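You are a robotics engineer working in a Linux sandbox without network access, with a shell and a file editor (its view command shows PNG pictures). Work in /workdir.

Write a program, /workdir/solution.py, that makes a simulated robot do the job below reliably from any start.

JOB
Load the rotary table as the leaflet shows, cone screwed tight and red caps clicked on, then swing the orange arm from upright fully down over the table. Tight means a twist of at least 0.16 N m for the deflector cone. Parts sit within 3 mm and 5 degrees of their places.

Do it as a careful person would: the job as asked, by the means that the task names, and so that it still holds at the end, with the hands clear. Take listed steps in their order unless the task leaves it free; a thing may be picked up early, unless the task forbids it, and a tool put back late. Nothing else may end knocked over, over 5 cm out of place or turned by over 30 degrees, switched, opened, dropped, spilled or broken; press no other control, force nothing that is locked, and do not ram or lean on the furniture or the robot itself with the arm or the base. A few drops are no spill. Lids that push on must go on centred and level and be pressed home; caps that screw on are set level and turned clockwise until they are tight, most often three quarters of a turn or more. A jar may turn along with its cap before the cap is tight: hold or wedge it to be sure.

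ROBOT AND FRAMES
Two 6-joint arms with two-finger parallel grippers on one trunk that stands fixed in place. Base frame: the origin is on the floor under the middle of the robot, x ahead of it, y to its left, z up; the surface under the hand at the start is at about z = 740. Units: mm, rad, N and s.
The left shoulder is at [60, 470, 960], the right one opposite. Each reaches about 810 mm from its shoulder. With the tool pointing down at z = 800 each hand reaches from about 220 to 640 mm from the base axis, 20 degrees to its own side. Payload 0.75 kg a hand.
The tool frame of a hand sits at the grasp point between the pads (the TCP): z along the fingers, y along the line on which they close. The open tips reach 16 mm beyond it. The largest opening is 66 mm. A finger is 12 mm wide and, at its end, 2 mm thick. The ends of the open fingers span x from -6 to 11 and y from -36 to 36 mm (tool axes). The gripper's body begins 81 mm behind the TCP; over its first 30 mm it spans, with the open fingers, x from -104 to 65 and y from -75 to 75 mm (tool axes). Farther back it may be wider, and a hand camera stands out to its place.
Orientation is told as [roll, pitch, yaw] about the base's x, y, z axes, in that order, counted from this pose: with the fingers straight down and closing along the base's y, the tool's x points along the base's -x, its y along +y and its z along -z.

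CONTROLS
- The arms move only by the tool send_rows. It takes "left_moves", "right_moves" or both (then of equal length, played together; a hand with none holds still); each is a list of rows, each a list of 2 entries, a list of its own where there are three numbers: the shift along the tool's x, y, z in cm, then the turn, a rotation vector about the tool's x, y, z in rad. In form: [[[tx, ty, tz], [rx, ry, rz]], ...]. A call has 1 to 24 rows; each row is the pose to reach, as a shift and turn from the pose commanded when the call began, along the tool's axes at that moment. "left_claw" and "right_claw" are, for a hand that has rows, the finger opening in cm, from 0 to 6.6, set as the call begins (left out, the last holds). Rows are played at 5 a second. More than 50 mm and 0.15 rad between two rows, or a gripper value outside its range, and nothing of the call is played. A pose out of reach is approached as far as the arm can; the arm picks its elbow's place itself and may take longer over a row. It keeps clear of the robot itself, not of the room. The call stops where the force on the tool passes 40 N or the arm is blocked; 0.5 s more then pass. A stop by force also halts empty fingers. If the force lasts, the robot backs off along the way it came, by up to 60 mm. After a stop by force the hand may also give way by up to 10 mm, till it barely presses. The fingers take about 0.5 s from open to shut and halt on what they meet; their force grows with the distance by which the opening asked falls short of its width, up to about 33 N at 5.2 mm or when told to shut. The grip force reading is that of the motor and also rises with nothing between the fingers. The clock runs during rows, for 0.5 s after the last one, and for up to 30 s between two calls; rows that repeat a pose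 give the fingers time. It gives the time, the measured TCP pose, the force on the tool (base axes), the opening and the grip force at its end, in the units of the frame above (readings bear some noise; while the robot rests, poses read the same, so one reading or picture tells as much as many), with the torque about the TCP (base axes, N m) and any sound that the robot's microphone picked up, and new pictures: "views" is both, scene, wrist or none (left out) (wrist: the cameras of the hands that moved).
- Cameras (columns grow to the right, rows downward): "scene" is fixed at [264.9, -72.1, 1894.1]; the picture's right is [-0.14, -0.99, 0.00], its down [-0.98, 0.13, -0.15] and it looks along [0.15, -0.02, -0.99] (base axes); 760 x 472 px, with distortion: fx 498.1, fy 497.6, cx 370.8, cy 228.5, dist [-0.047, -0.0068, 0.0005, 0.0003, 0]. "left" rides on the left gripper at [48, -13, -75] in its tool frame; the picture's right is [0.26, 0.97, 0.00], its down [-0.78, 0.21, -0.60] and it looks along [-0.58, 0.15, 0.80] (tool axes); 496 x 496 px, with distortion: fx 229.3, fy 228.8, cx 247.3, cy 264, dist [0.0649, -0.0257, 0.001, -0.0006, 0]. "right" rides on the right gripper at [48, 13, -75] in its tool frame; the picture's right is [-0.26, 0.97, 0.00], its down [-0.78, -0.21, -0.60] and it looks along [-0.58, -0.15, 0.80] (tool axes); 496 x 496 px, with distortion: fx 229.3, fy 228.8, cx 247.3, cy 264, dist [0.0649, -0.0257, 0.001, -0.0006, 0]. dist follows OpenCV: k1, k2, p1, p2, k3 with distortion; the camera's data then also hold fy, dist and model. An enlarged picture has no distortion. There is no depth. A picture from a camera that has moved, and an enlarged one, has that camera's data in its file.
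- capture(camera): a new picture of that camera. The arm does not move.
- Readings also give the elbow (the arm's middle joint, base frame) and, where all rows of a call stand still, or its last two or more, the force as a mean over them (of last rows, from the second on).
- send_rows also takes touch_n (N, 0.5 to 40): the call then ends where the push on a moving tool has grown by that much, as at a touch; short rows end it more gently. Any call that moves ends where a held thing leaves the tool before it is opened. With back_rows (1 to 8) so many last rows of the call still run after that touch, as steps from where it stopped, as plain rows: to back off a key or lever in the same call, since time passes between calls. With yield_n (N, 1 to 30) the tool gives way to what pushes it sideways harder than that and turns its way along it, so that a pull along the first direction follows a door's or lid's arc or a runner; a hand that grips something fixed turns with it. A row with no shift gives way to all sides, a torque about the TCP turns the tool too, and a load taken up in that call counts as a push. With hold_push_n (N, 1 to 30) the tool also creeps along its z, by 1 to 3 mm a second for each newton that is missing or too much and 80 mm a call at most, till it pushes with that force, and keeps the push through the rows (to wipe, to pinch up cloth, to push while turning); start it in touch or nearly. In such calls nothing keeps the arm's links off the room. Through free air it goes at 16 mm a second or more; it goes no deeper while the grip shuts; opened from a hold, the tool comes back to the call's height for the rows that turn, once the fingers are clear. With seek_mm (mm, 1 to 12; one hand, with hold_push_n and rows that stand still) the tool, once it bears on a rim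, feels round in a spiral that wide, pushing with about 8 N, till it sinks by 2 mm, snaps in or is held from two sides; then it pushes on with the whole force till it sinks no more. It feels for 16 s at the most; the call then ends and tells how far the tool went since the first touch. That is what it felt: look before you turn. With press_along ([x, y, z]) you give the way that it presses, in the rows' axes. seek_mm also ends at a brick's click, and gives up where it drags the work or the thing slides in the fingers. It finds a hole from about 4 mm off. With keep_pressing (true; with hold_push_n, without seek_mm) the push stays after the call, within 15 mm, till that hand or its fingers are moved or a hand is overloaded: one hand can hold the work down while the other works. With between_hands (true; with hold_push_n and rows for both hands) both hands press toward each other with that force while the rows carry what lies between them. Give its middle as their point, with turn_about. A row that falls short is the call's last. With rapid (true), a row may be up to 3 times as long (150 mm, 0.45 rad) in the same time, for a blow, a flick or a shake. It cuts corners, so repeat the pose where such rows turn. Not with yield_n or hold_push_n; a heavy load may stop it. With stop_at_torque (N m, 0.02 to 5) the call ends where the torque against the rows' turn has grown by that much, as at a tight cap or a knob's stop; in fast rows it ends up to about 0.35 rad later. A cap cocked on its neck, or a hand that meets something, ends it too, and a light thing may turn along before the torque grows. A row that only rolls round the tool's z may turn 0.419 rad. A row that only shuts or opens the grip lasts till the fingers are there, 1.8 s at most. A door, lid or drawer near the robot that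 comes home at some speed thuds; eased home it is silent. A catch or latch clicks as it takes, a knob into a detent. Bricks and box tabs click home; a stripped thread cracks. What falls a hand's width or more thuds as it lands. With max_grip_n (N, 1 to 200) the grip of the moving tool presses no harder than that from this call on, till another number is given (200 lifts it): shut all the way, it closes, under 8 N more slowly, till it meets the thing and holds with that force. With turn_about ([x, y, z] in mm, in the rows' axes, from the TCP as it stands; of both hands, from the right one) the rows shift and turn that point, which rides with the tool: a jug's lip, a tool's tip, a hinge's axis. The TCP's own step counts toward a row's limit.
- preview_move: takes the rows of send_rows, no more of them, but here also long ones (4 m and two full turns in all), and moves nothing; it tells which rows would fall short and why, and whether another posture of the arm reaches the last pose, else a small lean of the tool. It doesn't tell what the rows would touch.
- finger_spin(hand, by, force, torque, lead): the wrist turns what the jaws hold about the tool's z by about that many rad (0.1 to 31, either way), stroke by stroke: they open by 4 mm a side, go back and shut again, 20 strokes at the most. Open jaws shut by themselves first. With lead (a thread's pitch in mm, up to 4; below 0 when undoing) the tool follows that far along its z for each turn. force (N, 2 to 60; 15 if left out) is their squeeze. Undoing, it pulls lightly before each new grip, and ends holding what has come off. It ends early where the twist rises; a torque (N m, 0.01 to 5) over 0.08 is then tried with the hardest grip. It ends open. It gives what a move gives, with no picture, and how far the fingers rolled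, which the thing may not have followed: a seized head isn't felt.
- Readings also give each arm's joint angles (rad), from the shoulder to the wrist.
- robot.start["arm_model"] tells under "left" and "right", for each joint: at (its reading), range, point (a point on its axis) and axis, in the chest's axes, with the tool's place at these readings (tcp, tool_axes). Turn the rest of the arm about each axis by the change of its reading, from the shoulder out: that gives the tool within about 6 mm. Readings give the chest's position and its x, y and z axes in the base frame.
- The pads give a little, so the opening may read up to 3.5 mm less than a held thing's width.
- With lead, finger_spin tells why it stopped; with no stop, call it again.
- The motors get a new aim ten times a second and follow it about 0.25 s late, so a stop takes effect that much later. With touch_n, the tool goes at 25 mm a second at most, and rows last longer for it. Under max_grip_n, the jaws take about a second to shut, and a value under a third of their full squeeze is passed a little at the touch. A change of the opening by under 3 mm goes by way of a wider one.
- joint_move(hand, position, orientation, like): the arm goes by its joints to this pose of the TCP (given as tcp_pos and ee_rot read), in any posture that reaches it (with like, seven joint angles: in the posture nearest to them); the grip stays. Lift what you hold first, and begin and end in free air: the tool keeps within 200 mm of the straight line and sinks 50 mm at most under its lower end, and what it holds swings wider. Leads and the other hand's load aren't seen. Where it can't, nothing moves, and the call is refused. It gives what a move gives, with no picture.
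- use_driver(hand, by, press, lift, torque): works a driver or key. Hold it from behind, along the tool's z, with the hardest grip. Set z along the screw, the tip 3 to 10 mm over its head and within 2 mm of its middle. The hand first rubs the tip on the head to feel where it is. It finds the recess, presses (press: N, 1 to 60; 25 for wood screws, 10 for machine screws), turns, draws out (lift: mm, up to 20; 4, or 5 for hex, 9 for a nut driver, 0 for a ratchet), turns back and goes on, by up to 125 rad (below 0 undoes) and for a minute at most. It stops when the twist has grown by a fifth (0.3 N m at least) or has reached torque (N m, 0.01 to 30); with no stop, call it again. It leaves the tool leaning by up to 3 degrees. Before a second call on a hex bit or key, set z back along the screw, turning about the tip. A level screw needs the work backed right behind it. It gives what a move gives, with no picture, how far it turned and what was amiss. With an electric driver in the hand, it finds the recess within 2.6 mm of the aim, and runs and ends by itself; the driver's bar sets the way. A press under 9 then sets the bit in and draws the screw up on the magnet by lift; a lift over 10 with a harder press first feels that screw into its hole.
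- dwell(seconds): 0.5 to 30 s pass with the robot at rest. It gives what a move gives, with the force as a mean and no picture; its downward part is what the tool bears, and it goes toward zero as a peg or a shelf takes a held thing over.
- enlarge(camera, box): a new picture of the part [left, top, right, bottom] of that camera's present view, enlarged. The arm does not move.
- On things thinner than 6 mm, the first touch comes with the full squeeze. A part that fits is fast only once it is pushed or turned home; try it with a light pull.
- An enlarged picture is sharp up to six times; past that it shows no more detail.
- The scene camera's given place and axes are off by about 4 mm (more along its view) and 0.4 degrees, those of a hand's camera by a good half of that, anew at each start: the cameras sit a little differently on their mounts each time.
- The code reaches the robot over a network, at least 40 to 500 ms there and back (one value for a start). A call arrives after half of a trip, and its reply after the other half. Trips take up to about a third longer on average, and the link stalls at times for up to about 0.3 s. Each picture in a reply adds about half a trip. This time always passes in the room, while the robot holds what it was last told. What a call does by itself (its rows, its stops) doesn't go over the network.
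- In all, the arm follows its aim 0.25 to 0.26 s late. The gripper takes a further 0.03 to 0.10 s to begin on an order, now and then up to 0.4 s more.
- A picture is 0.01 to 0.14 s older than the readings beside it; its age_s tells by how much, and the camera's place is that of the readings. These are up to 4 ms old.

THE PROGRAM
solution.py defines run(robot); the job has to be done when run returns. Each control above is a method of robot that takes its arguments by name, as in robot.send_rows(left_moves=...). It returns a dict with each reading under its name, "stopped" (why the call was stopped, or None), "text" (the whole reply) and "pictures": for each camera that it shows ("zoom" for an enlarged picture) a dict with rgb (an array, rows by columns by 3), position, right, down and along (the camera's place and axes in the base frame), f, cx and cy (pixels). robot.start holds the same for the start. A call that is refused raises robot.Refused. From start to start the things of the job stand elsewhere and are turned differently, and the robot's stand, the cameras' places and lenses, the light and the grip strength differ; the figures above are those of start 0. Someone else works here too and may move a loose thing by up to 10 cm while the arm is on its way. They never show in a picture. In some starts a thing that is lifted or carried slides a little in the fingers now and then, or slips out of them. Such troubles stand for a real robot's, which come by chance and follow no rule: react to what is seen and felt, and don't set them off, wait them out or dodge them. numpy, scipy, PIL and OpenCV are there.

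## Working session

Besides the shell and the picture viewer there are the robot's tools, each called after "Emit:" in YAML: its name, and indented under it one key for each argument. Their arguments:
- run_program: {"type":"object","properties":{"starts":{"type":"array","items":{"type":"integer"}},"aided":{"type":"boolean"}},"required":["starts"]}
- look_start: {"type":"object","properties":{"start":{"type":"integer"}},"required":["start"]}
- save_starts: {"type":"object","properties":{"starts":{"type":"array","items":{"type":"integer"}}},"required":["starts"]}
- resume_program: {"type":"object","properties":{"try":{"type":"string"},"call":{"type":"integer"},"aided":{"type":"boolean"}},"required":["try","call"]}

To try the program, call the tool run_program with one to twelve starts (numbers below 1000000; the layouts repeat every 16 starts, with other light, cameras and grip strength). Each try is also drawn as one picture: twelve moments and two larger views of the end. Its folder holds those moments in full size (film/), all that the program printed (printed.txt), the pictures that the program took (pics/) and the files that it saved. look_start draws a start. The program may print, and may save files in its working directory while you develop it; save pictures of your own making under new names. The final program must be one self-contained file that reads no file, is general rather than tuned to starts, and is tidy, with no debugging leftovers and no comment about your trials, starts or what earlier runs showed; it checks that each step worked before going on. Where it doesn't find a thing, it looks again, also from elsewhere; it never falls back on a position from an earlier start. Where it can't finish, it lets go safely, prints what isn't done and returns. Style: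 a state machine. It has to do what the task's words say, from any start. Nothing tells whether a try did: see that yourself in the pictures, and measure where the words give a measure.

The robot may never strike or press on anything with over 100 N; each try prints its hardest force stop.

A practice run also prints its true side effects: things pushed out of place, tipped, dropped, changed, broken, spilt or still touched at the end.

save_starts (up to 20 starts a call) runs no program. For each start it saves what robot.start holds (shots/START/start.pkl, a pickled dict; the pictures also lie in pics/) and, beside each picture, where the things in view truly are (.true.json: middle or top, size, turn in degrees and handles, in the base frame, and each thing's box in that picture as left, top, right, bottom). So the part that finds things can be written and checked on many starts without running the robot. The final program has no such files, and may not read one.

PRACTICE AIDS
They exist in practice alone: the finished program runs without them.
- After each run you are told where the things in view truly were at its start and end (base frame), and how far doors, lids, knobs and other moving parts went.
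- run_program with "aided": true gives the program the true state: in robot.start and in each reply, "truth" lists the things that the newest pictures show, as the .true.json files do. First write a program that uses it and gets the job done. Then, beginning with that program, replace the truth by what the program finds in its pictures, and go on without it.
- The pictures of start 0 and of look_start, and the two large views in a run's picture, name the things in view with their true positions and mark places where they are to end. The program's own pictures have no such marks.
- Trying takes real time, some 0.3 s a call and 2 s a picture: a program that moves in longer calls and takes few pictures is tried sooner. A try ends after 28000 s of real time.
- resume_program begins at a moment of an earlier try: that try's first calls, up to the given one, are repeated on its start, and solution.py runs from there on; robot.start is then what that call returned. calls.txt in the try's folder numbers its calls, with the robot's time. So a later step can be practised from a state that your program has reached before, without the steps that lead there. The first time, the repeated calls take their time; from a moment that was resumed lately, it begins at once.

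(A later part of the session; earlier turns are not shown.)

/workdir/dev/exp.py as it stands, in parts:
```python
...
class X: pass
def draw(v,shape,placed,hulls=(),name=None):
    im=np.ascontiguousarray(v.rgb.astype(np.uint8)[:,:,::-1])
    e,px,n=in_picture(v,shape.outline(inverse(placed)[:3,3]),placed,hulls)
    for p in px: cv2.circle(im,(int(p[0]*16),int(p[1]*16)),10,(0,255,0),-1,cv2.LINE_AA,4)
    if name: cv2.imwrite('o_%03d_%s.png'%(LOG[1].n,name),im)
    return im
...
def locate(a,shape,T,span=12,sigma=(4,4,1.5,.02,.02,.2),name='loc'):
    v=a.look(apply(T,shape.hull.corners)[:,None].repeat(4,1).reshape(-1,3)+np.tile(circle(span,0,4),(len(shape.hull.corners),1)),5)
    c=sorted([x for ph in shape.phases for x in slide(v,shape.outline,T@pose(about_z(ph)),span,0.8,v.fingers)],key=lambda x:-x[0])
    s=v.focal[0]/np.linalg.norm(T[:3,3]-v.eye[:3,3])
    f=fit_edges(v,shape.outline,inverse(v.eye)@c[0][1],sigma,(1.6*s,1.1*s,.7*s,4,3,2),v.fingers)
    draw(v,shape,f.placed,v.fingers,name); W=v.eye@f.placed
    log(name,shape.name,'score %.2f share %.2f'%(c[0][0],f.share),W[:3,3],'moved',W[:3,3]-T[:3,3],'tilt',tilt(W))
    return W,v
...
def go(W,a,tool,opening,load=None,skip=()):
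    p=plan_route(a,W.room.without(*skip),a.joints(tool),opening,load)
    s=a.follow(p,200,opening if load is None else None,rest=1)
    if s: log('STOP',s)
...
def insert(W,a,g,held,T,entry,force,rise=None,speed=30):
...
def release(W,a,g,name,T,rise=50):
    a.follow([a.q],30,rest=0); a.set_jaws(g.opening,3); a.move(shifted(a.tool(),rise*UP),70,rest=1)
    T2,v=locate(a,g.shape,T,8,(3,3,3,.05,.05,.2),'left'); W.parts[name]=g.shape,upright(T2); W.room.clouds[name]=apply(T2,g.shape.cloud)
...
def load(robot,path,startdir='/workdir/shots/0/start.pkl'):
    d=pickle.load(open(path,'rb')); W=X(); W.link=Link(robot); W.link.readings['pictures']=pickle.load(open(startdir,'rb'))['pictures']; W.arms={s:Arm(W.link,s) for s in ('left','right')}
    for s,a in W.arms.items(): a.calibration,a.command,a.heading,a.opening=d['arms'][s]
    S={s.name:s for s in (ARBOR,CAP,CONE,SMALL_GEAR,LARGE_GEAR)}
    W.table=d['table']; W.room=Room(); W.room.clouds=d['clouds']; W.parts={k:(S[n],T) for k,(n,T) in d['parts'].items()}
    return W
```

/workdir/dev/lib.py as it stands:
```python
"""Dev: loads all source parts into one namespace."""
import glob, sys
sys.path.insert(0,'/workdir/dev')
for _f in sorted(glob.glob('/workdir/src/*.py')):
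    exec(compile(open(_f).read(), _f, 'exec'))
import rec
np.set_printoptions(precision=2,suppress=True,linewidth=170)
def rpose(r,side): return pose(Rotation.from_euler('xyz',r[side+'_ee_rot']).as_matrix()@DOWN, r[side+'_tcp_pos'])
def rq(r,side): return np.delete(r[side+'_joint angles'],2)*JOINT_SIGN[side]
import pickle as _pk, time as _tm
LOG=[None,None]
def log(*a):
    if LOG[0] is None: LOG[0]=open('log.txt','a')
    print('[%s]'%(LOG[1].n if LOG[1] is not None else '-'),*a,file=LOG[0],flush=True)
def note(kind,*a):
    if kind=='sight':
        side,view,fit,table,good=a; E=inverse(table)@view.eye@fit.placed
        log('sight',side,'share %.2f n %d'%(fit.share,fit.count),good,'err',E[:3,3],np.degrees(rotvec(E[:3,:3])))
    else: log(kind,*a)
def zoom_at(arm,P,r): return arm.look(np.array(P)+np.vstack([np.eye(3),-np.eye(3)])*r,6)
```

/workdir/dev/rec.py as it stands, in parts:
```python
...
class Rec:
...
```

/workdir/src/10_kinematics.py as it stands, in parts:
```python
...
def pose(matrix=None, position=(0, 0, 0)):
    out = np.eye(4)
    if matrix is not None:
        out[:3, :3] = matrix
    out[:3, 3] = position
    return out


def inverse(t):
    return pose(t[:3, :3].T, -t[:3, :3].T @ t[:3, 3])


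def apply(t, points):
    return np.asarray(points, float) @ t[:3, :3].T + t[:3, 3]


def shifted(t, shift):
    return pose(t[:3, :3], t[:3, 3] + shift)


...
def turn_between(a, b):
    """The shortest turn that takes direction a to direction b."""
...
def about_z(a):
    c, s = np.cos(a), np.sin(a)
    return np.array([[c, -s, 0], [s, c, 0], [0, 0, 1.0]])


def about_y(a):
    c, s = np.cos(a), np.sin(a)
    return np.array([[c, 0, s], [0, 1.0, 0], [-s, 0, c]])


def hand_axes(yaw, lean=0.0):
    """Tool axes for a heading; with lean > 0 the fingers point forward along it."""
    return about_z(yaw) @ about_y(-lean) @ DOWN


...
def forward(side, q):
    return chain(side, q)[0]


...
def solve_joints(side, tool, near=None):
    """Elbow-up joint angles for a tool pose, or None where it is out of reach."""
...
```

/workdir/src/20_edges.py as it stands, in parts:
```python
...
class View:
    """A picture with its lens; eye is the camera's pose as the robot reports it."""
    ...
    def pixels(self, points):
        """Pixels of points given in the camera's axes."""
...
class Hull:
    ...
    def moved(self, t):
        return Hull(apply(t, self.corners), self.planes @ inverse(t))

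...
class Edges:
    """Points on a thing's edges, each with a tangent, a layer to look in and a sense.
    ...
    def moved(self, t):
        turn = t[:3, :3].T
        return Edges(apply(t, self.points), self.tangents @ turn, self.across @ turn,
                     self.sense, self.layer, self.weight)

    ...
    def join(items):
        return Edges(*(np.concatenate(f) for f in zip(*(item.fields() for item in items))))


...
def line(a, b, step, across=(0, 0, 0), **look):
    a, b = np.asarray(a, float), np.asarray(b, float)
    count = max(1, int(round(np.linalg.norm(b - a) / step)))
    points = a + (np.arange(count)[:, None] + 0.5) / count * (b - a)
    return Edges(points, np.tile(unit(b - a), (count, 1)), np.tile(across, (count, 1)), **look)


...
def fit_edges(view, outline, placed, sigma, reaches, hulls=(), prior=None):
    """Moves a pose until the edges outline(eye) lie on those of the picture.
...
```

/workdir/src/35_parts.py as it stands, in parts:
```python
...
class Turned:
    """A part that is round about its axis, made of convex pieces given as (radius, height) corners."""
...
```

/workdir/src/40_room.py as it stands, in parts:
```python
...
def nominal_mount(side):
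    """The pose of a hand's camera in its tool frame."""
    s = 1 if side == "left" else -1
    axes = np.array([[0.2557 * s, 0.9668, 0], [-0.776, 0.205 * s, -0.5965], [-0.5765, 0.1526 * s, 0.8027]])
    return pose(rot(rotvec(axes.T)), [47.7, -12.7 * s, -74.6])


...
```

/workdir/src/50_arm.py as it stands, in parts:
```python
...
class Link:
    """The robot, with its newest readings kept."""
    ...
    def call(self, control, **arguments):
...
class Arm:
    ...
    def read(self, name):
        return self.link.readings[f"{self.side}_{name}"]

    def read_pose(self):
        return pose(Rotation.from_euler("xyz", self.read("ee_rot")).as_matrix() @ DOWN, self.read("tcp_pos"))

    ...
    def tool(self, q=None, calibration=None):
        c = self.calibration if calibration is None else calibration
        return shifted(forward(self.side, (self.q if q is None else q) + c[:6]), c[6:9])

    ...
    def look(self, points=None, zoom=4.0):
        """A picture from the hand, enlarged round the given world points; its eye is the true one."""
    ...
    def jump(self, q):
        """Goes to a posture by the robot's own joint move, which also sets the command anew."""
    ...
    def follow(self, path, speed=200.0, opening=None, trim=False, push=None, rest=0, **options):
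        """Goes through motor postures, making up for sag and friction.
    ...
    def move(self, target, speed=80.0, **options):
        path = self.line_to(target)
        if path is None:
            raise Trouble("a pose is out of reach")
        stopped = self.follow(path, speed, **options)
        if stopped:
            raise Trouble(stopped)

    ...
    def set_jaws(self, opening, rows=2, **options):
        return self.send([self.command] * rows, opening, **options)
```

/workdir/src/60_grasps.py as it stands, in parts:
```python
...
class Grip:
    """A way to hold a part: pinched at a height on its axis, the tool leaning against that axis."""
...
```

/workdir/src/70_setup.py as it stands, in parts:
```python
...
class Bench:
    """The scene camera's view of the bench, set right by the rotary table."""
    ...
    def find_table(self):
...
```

View /workdir/view/a.png

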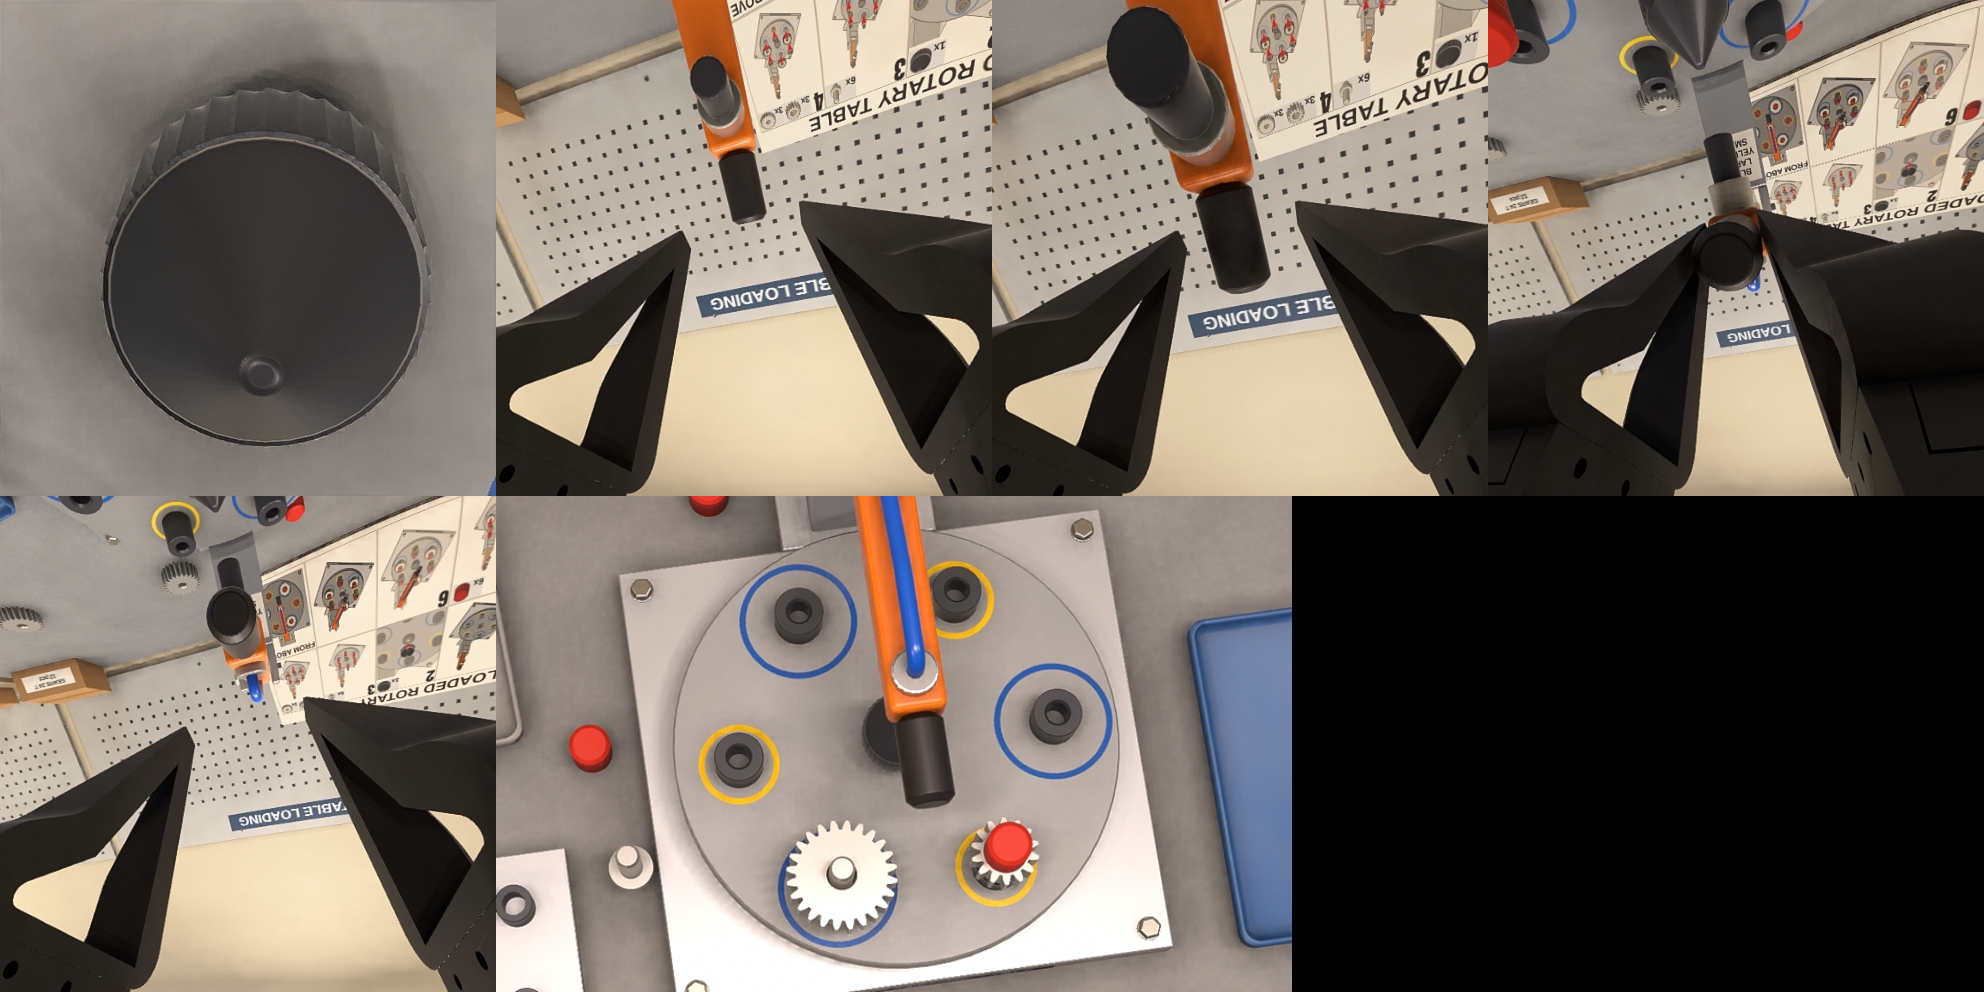

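```bash
cd /workdir && cat > dev/t9.py <<'E'
import sys; sys.path.insert(0,'/workdir/dev')
from exp import *
d='runs/010_start0'; R={e[0]:e for e in rec.load(d)}; S=pickle.load(open('runs/009_start0/state_146.pkl','rb')); cal=S['arms']['right'][0]; table=S['table']
def hv(n):
    v=View(rec.pic(d,R[n])); q=solve_joints('right',v.eye@inverse(nominal_mount('right')),rq(R[n-1][3],'right'))
    v.eye=shifted(forward('right',q+cal[:6]),cal[6:9])@pose(rot(cal[12:]),cal[9:12])@nominal_mount('right'); return v
H=Turned('h',[[(11,157),(11,195),(9,197)]],[(11,157,1),(11,195,1),(9,197,1)],sense=1)
N=Turned('n',[[(9.5,12),(9.5,28)],[(6.5,28),(6.5,44)]],[(9.5,28,1),(6.5,44,1)])
NP=pose(about_y(-np.pi/2),[0,0,140])
def outline(eye):
    bar=[line([x,y,25],[x,y,154],3,weight=.5) for x in (-11.5,11.5) for y in (-11.5,11.5) if (eye[0]*x>130)!=(eye[1]*y>130)]
    return Edges.join([H.outline(eye),N.outline(apply(inverse(NP),eye)).moved(NP)]+bar)
class L: pass
L.outline=staticmethod(outline); LOG[1]=X(); LOG[1].n=0
ims=[]
sv=View(rec.pic(d,R[64])); f=fit_edges(sv,lambda e:RINGS,inverse(sv.eye)@table,[20,20,12,.007,.007,.1],(14,9,6,4,3,2,2)); sv.eye=table@inverse(f.placed)
for n,phi in ((43,0),(45,0),(58,88),(61,88),(64,88)):
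    v=hv(n) if n<64 else sv; T=table@pose(about_y(-np.radians(phi)),HINGE)
    f=fit_edges(v,outline,inverse(v.eye)@T,[.7,.7,.7,.003,.1,.003],(10,7,5,4,3,2,2)); E=inverse(table)@v.eye@f.placed
    print(n,f.share,E[:3,3],np.degrees(np.arctan2(-E[0,2],E[2,2]))); im=draw(v,L,f.placed)
    c=v.pixels(apply(f.placed,[0,0,150])).astype(int); im=cv2.getRectSubPix(im,(240,240),(float(c[0]),float(c[1]))); ims.append(cv2.resize(im,(400,400),interpolation=cv2.INTER_CUBIC))
cv2.imwrite('view/a.png',np.hstack(ims))
E
python3 dev/t9.py
cat > solution.py <<'E'
import sys; sys.path.insert(0,'/workdir/dev')
from exp import *
def run(robot):
    robot=rec.Rec(robot); LOG[1]=robot
    W=load(robot,'/workdir/runs/009_start0/state_146.pkl'); a=W.arms['right']
    def st(s):
        c=solve_joints('right',a.command,a.q); r=a.link.readings
        log(s,'q6 %.3f lag6 %.4f'%(a.q[5],c[5]-a.q[5]),'pos',a.tool()[:3,3]-W.table[:3,3],'tq',a.read('wrist_torque'),'F',a.read('force'),'w',a.width,a.read('grip_force'),r.get('heard'),r['time'])
    def roll(by,step,**o):
        n=int(np.ceil(abs(by)/step)); rows=[[[0,0,0],[0,0,by*(k+1)/n]] for k in range(n)]
        r=W.link.call('send_rows',right_moves=rows,**o)
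        a.command=a.read_pose() if r['stopped'] else a.command@pose(about_z(by)); return r['stopped']
    st('start'); a.set_jaws(0,3,max_grip_n=20); T0=a.tool(); T0[:2,3]=W.table[:2,3]
    for stroke in range(5):
        tight=False
        while a.q[5]<2.4:
            s=roll(.6,.1,stop_at_torque=.12); st(s)
            if s or abs(a.read('wrist_torque')[2])>.15: tight=True; break
        if tight: break
        z=a.tool()[2,3]; a.follow([a.q],30); a.set_jaws(48,2); roll(-2.6-a.q[5],.4); q=a.q; T=a.tool(); T=pose(turn_between(T[:3,2],-UP)@T[:3,:3],[*W.table[:2,3],z])
        a.move(shifted(T,5*UP),40); a.move(T,30,rest=1); st('back'); a.set_jaws(0,5); a.follow([a.q],30,push=(-3*UP,W.table[:3,3])); st('shut')
    for i in range(14):
        s=roll(.04,.02); st(s)
        if abs(a.read('wrist_torque')[2])>.36: break
    g=Grip(CONE,9,0.); a.heading=np.zeros(6); release(W,a,g,'cone',W.table@pose(None,[0,0,12]))
    for lean in (.5,.9):
        T=W.table@pose(hand_axes(-.8,lean),[0,0,30])@pose(None,[10,0,-50]); go(W,a,shifted(T,20*UP),66); locate(a,CONE,W.table@pose(None,[0,0,12]),8,(1,1,3,.02,.02,.2))
E
```

```text
43 0.4832691566344765 [140.02  -0.26 120.02] -0.13969639848510645
45 0.4333434731201144 [140.05   0.03 119.86] -0.19048512569733936
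58 0.37296477919465093 [139.81   0.26 119.91] 88.77574795449547
61 0.3913892753020718 [140.1    0.21 119.98] 89.12648750090564
64 0.3419742152638385 [140.36  -0.6  120.07] 89.38763841532386
```

View /workdir/view/a.png

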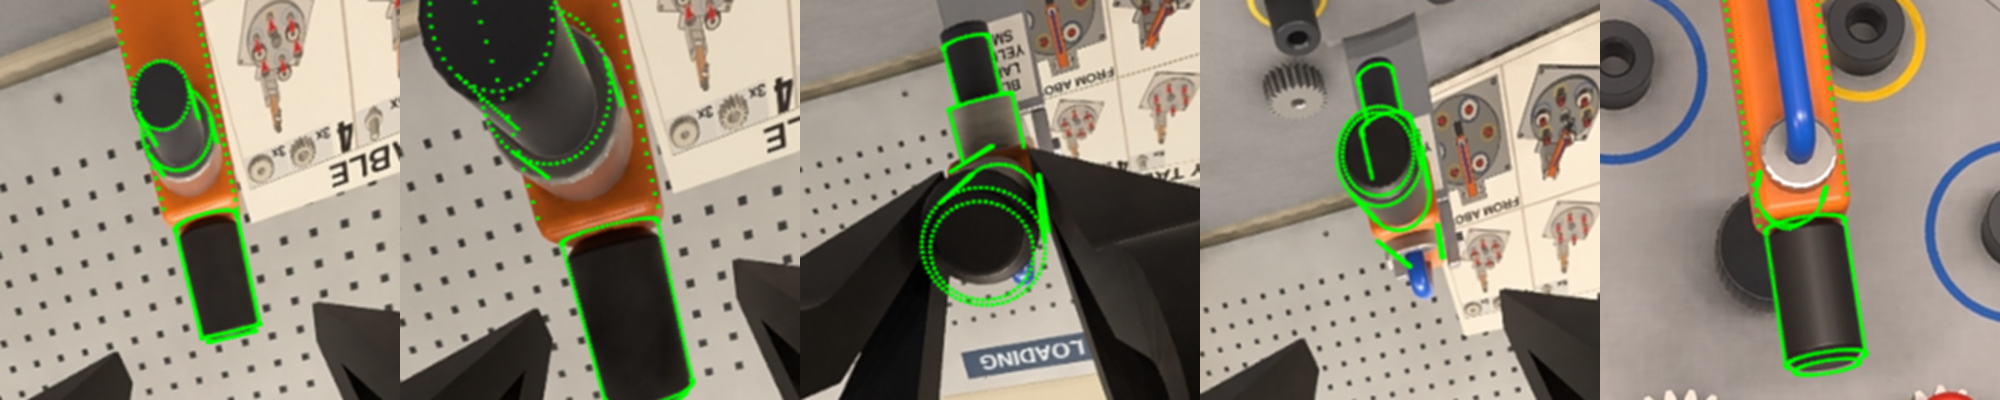

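Emit:
resume_program:
  try: "009_start0"
  call: 146

```text
start 0: the program ran to its end; ended at 389 s after 80 calls; force stops 0; side effects: none; picture: runs/011_start0/film.png
truly, at the start (base frame, mm): arbor middle [354.0, 44.0, 768.0], turned -14.0 degrees; large gear middle [695.0, -500.0, 748.0], turned -118.0 degrees; arbor middle [328.0, -18.0, 768.0], turned 71.0 degrees; small gear middle [385.0, -637.0, 748.0], turned -23.0 degrees; arbor middle [339.0, -181.0, 768.0], turned 46.0 degrees; large gear middle [722.0, -254.0, 748.0], turned -57.0 degrees; arbor middle [576.0, 112.0, 772.0], turned 161.0 degrees; small gear middle [346.0, -510.0, 748.0], turned -12.0 degrees; arbor middle [466.0, -32.0, 768.0], turned -35.0 degrees; large gear middle [342.0, -357.0, 748.0], turned -127.0 degrees; arbor middle [361.0, 147.0, 750.0], turned 39.0 degrees; small gear middle [363.0, -235.0, 748.0], turned -128.0 degrees; mask cap middle [434.0, 243.0, 750.0], turned 149.0 degrees; mask cap middle [519.0, 161.0, 750.0], turned 11.0 degrees; mask cap middle [532.0, -19.0, 750.0], turned -173.0 degrees; mask cap middle [658.0, -97.0, 750.0], turned 24.0 degrees
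truly, at the end (base frame, mm): arbor middle [354.0, 44.0, 768.0], turned -14.0 degrees; large gear middle [695.0, -500.0, 748.0], turned -118.0 degrees; arbor middle [437.0, -131.0, 817.0], turned 57.0 degrees; small gear middle [385.0, -637.0, 748.0], turned -23.0 degrees; arbor middle [437.0, -209.0, 817.0], turned 33.0 degrees; large gear middle [722.0, -254.0, 748.0], turned -57.0 degrees; arbor middle [576.0, 112.0, 772.0], turned 161.0 degrees; small gear middle [346.0, -510.0, 748.0], turned -12.0 degrees; arbor middle [466.0, -32.0, 768.0], turned -35.0 degrees; large gear middle [437.0, -131.0, 822.0], turned 98.0 degrees; arbor middle [361.0, 147.0, 750.0], turned 39.0 degrees; small gear middle [437.0, -209.0, 822.0], turned 84.0 degrees; mask cap middle [434.0, 243.0, 750.0], turned 149.0 degrees; mask cap middle [519.0, 161.0, 750.0], turned 11.0 degrees; mask cap middle [532.0, -19.0, 750.0], turned -173.0 degrees; mask cap middle [658.0, -97.0, 750.0], turned 24.0 degrees
```

```bash
cd /workdir; cut -c1-200 runs/011_start0/log.txt; python3 - <<'E'
import cv2,glob,numpy as np
f=sorted(glob.glob('/workdir/runs/011_start0/o_*.png')); cv2.imwrite('/workdir/view/a.png',np.hstack([cv2.imread(x) for x in f]))
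E
```

```text
[0] start q6 0.275 lag6 0.0078 pos [-0.17 -0.39 36.72] tq [-0.04, -0.21, 0.09] F [-2.2, -1.7, 6.0] w 34.3 32.9 None 247.6
[2] None q6 0.878 lag6 0.0053 pos [-0.05 -0.09 36.42] tq [0.03, 0.05, 0.03] F [1.8, -0.3, 8.1] w 34.6 20.6 None 251.0
[3] None q6 1.473 lag6 0.0101 pos [ 0.24  0.06 35.69] tq [0.35, -0.27, 0.06] F [-4.7, -2.7, 5.2] w 34.6 20.2 None 252.9
[4] None q6 2.071 lag6 0.0117 pos [ 0.55  0.06 35.49] tq [0.08, -0.18, 0.06] F [-0.3, 1.1, 8.1] w 34.8 20.7 None 255.0
[5] None q6 2.671 lag6 0.0124 pos [ 0.65 -0.02 35.4 ] tq [0.12, -0.15, 0.03] F [-2.1, -3.3, 5.4] w 34.8 20.7 None 257.0
[10] back q6 -2.569 lag6 -0.0005 pos [ 1.16 -0.73 35.03] tq [-0.08, 0.06, -0.03] F [-0.6, -0.9, 1.5] w 48.5 0.0 None 265.5
[12] shut q6 -2.568 lag6 0.0030 pos [ 1.07 -0.34 34.73] tq [0.01, 0.12, -0.04] F [0.0, -0.2, 7.3] w 34.4 19.3 None 268.8
[13] None q6 -1.975 lag6 0.0096 pos [ 0.96 -0.83 34.64] tq [0.18, -0.08, 0.03] F [-2.2, -1.1, 8.6] w 34.4 19.6 None 270.8
[14] None q6 -1.380 lag6 0.0143 pos [ 0.66 -0.91 34.47] tq [0.07, -0.05, 0.04] F [-0.4, -1.3, 8.4] w 34.4 19.0 None 272.8
[15] None q6 -0.777 lag6 0.0113 pos [-0.16 -1.02 34.18] tq [0.05, -0.22, 0.0] F [-5.0, -3.0, 5.6] w 34.4 19.9 None 274.8
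[16] None q6 -0.176 lag6 0.0105 pos [-0.54 -0.63 33.87] tq [0.03, -0.16, 0.04] F [-4.1, -2.9, 6.7] w 34.4 19.4 None 276.7
[17] None q6 0.432 lag6 0.0031 pos [-0.54 -0.05 33.85] tq [0.07, 0.22, 0.0] F [1.0, 0.0, 8.0] w 34.4 19.6 None 278.7
[18] None q6 1.022 lag6 0.0130 pos [-0.53  0.33 33.74] tq [0.09, -0.04, 0.05] F [-2.2, -1.6, 4.3] w 34.4 19.1 None 280.7
[19] None q6 1.626 lag6 0.0084 pos [-0.32  0.63 33.54] tq [-0.05, 0.08, 0.06] F [-0.1, -0.2, 5.9] w 34.4 18.6 None 282.6
[20] None q6 2.222 lag6 0.0127 pos [ 0.08  0.74 33.45] tq [-0.05, 0.22, 0.01] F [4.1, 2.6, 4.9] w 34.4 19.6 None 284.6
[21] None q6 2.823 lag6 0.0116 pos [ 0.68  0.24 33.23] tq [0.03, 0.23, 0.04] F [2.1, 0.4, 5.5] w 34.4 19.2 None 286.7
[26] back q6 -2.590 lag6 0.0022 pos [-0.98  0.52 33.21] tq [-0.09, 0.08, 0.03] F [0.7, 0.6, 1.2] w 48.4 0.2 None 295.0
[28] shut q6 -2.583 lag6 0.0015 pos [-0.85 -0.18 31.9 ] tq [-0.15, 0.08, -0.01] F [1.1, 2.1, 10.9] w 35.5 19.4 None 298.5
[29] None q6 -1.988 lag6 0.0067 pos [-0.84  0.31 31.79] tq [-0.13, 0.13, 0.03] F [2.9, 1.6, 8.7] w 35.5 19.2 None 300.5
[30] None q6 -1.395 lag6 0.0136 pos [-0.42  0.34 31.81] tq [0.08, -0.2, 0.05] F [2.0, 0.2, 3.9] w 35.5 19.5 None 302.5
[31] None q6 -0.794 lag6 0.0129 pos [ 0.19  0.54 31.5 ] tq [0.02, -0.09, 0.05] F [3.6, 3.1, 6.4] w 35.4 19.4 None 304.4
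[32] None q6 -0.184 lag6 0.0024 pos [-0.24 -0.54 31.23] tq [0.1, -0.13, -0.01] F [0.8, 0.3, 3.5] w 35.2 17.9 None 306.4
[33] None q6 0.413 lag6 0.0060 pos [-0.83 -0.44 30.54] tq [-0.14, 0.03, 0.01] F [3.0, 2.3, 7.6] w 34.8 19.5 None 308.6
[34] None q6 1.013 lag6 0.0062 pos [-0.83  0.03 30.42] tq [-0.12, 0.12, 0.02] F [2.5, 2.4, 7.2] w 34.8 19.4 None 310.6
[35] None q6 1.613 lag6 0.0055 pos [-0.52  0.6  30.3 ] tq [0.06, 0.1, 0.0] F [4.0, 3.2, 4.8] w 34.8 19.1 None 312.5
[36] None q6 2.208 lag6 0.0111 pos [-0.01  0.52 30.2 ] tq [0.11, -0.32, 0.04] F [2.1, 1.7, 0.7] w 34.8 19.3 None 314.5
[37] None q6 2.808 lag6 0.0112 pos [ 0.4   0.33 29.9 ] tq [0.04, -0.27, 0.01] F [5.4, 3.3, 1.5] w 34.8 18.8 None 316.5
[42] back q6 -2.585 lag6 -0.0025 pos [ 2.48  0.14 32.27] tq [0.03, -0.01, 0.02] F [-2.8, -0.8, 1.3] w 48.4 0.0 None 324.8
[44] shut q6 -2.586 lag6 -0.0042 pos [ 2.67 -0.36 31.86] tq [-0.01, -0.08, -0.01] F [-5.2, -3.2, 4.5] w 35.0 19.6 None 328.3
[45] None q6 -1.998 lag6 0.0085 pos [ 3.13 -2.72 31.78] tq [0.02, -0.02, 0.03] F [-7.0, -5.5, 5.8] w 34.7 17.5 None 330.7
[46] None q6 -1.402 lag6 0.0125 pos [ 1.69 -4.11 31.12] tq [-0.08, 0.14, 0.11] F [-10.4, -7.4, 9.1] w 34.7 17.8 None 332.6
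[47] None q6 -0.796 lag6 0.0062 pos [-0.43 -3.38 30.5 ] tq [-0.12, 0.15, 0.05] F [-7.9, -5.5, 7.5] w 34.7 17.2 None 334.6
[48] None q6 -0.192 lag6 0.0027 pos [-1.41 -1.93 30.38] tq [-0.1, 0.2, 0.06] F [-7.9, -4.4, 7.0] w 34.7 17.4 None 336.6
[49] None q6 0.405 lag6 0.0048 pos [-1.28 -0.62 29.5 ] tq [-0.16, 0.18, -0.02] F [-7.5, -5.2, 8.8] w 34.7 17.5 None 338.8
[50] None q6 1.002 lag6 0.0086 pos [-0.96  0.29 29.02] tq [-0.11, -0.03, 0.03] F [-8.3, -5.5, 3.0] w 34.5 18.2 None 340.7
[51] None q6 1.601 lag6 0.0093 pos [-0.64  0.76 28.99] tq [-0.21, 0.31, -0.03] F [-2.5, -1.4, 1.9] w 34.5 17.6 None 342.7
[52] None q6 2.200 lag6 0.0102 pos [ 0.36  1.03 28.95] tq [-0.1, 0.32, 0.03] F [-3.2, -1.5, 2.8] w 34.5 17.0 None 344.7
[53] None q6 2.806 lag6 0.0042 pos [ 1.08  1.02 28.71] tq [0.01, 0.12, 0.01] F [-3.0, -0.3, 7.1] w 34.5 17.5 None 346.7
[58] back q6 -2.594 lag6 -0.0006 pos [-1.36 -0.25 29.87] tq [-0.05, 0.0, 0.02] F [-0.7, -0.2, 0.8] w 48.7 0.0 None 355.0
[60] shut q6 -2.594 lag6 0.0040 pos [-1.34 -0.04 28.68] tq [-0.13, 0.13, 0.01] F [3.1, 2.9, 10.9] w 35.4 19.6 None 358.3
[61] stopped in row 6 (right hand): the torque grew by the amount asked; the commanded pose is now the measured one q6 -2.066 lag6 0.0000 pos [-2.22  1.05 28.29] tq [-0.3, 0.23, -0.17] F [3.0, 2.7, 2.
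[62] None q6 -2.066 lag6 0.0400 pos [-2.22  1.05 28.29] tq [-0.15, 0.18, 0.09] F [2.2, 1.7, 1.6] w 34.7 20.4 None 361.8
[63] None q6 -2.034 lag6 0.0481 pos [-2.22  1.13 28.27] tq [0.02, 0.12, 0.22] F [2.7, 1.6, -0.4] w 34.7 20.1 None 362.9
[64] None q6 -1.996 lag6 0.0507 pos [-2.21  1.23 28.27] tq [-0.02, 0.14, 0.22] F [1.7, 1.1, -0.6] w 34.7 19.3 None 364.2
[65] None q6 -1.969 lag6 0.0638 pos [-2.12  1.24 28.29] tq [-0.27, 0.07, 0.27] F [2.2, 0.6, -0.5] w 34.7 19.3 None 365.4
[66] None q6 -1.924 lag6 0.0585 pos [-2.23  1.31 28.36] tq [0.06, -0.19, 0.33] F [-2.8, -2.8, -4.0] w 34.7 19.6 None 366.6
[67] None q6 -1.891 lag6 0.0650 pos [-1.92  1.52 28.27] tq [-0.28, 0.24, 0.3] F [1.7, 1.8, 2.8] w 34.7 20.0 None 367.7
[68] None q6 -1.855 lag6 0.0692 pos [-1.91  1.52 28.26] tq [-0.07, -0.12, 0.33] F [0.2, -1.1, 1.2] w 34.7 19.5 None 368.9
[69] None q6 -1.815 lag6 0.0689 pos [-2.    1.62 28.26] tq [-0.21, 0.0, 0.34] F [0.9, 1.1, -0.4] w 34.7 20.5 None 370.1
[70] None q6 -1.773 lag6 0.0673 pos [-2.01  1.71 28.25] tq [0.01, -0.11, 0.34] F [0.0, 0.9, -1.5] w 34.7 19.2 None 371.3
[71] None q6 -1.746 lag6 0.0804 pos [-2.2   2.11 28.26] tq [-0.13, 0.06, 0.41] F [4.0, 1.5, -0.2] w 34.7 20.6 None 372.4
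[75] left cone score 0.74 share 0.67 [ 505.72 -167.42  797.64] moved [-0.44  0.43 -2.36] tilt [-0.38 -1.42]
[78] loc cone score 0.71 share 0.61 [ 506.91 -168.58  799.26] moved [ 0.75 -0.72 -0.74] tilt [-0.62  1.24]
[80] loc cone score 0.64 share 0.50 [ 506.48 -167.85  799.84] moved [ 0.32  0.   -0.16] tilt [-0.38  0.17]
```

View /workdir/view/a.png

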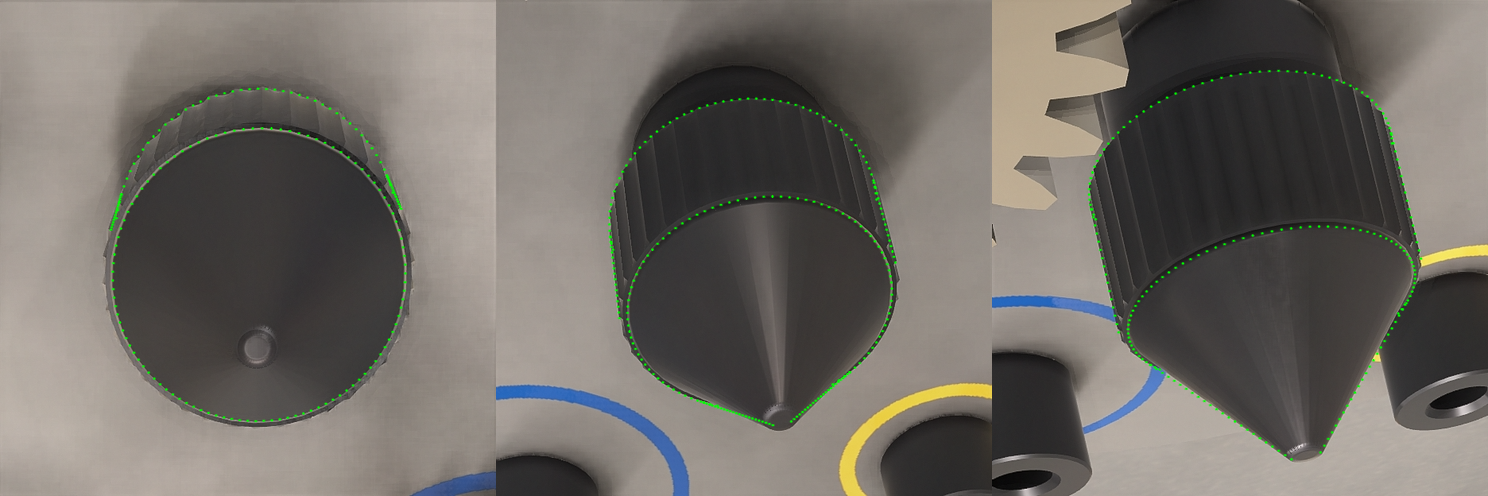

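```bash
cd /workdir
cat > dev/build.py <<'E'
"""python3 dev/build.py [dev|final]: writes solution.py from the source parts."""
import sys,glob,re,ast
mode=sys.argv[1]
src='\n\n'.join(open(f).read().strip('\n')+'\n' for f in sorted(glob.glob('/workdir/src/*.py')))
if mode=='final':
    tree=ast.parse(src); lines=src.split('\n'); drop=set()
    for n in ast.walk(tree):
        if isinstance(n,ast.Expr) and isinstance(n.value,ast.Call) and getattr(n.value.func,'id','')=='note': drop|=set(range(n.lineno-1,n.end_lineno))
    src='\n'.join(l for i,l in enumerate(lines) if i not in drop); ast.parse(src); assert 'note(' not in src
else:
    src+='\n\nimport sys; sys.path.insert(0,"/workdir/dev")\nexec(open("/workdir/dev/hooks.py").read())\n'
    if len(sys.argv)>2: src+=open(sys.argv[2]).read()
open('/workdir/solution.py','w').write(src); print(len(src.split('\n')),'lines')
E
cat > solution.py <<'E'
import sys; sys.path.insert(0,'/workdir/dev')
from lib import *
def run(robot):
    robot=rec.Rec(robot); LOG[1]=robot
    link=Link(robot); arms={s:Arm(link,s) for s in ('left','right')}
    for a in arms.values(): a.jump(PARK[a.side])
    b=Bench(link); b.find_table(); pickle.dump((b.table,b.eye),open('bench.pkl','wb'))
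    for x,y in product((-130,50,230),(-360,0,360)):
        b.look(apply(b.table,box((x-115,x+115),(y-205,y+205),(-48,0)).corners))
import pickle
E
```

```text
(no output)
```

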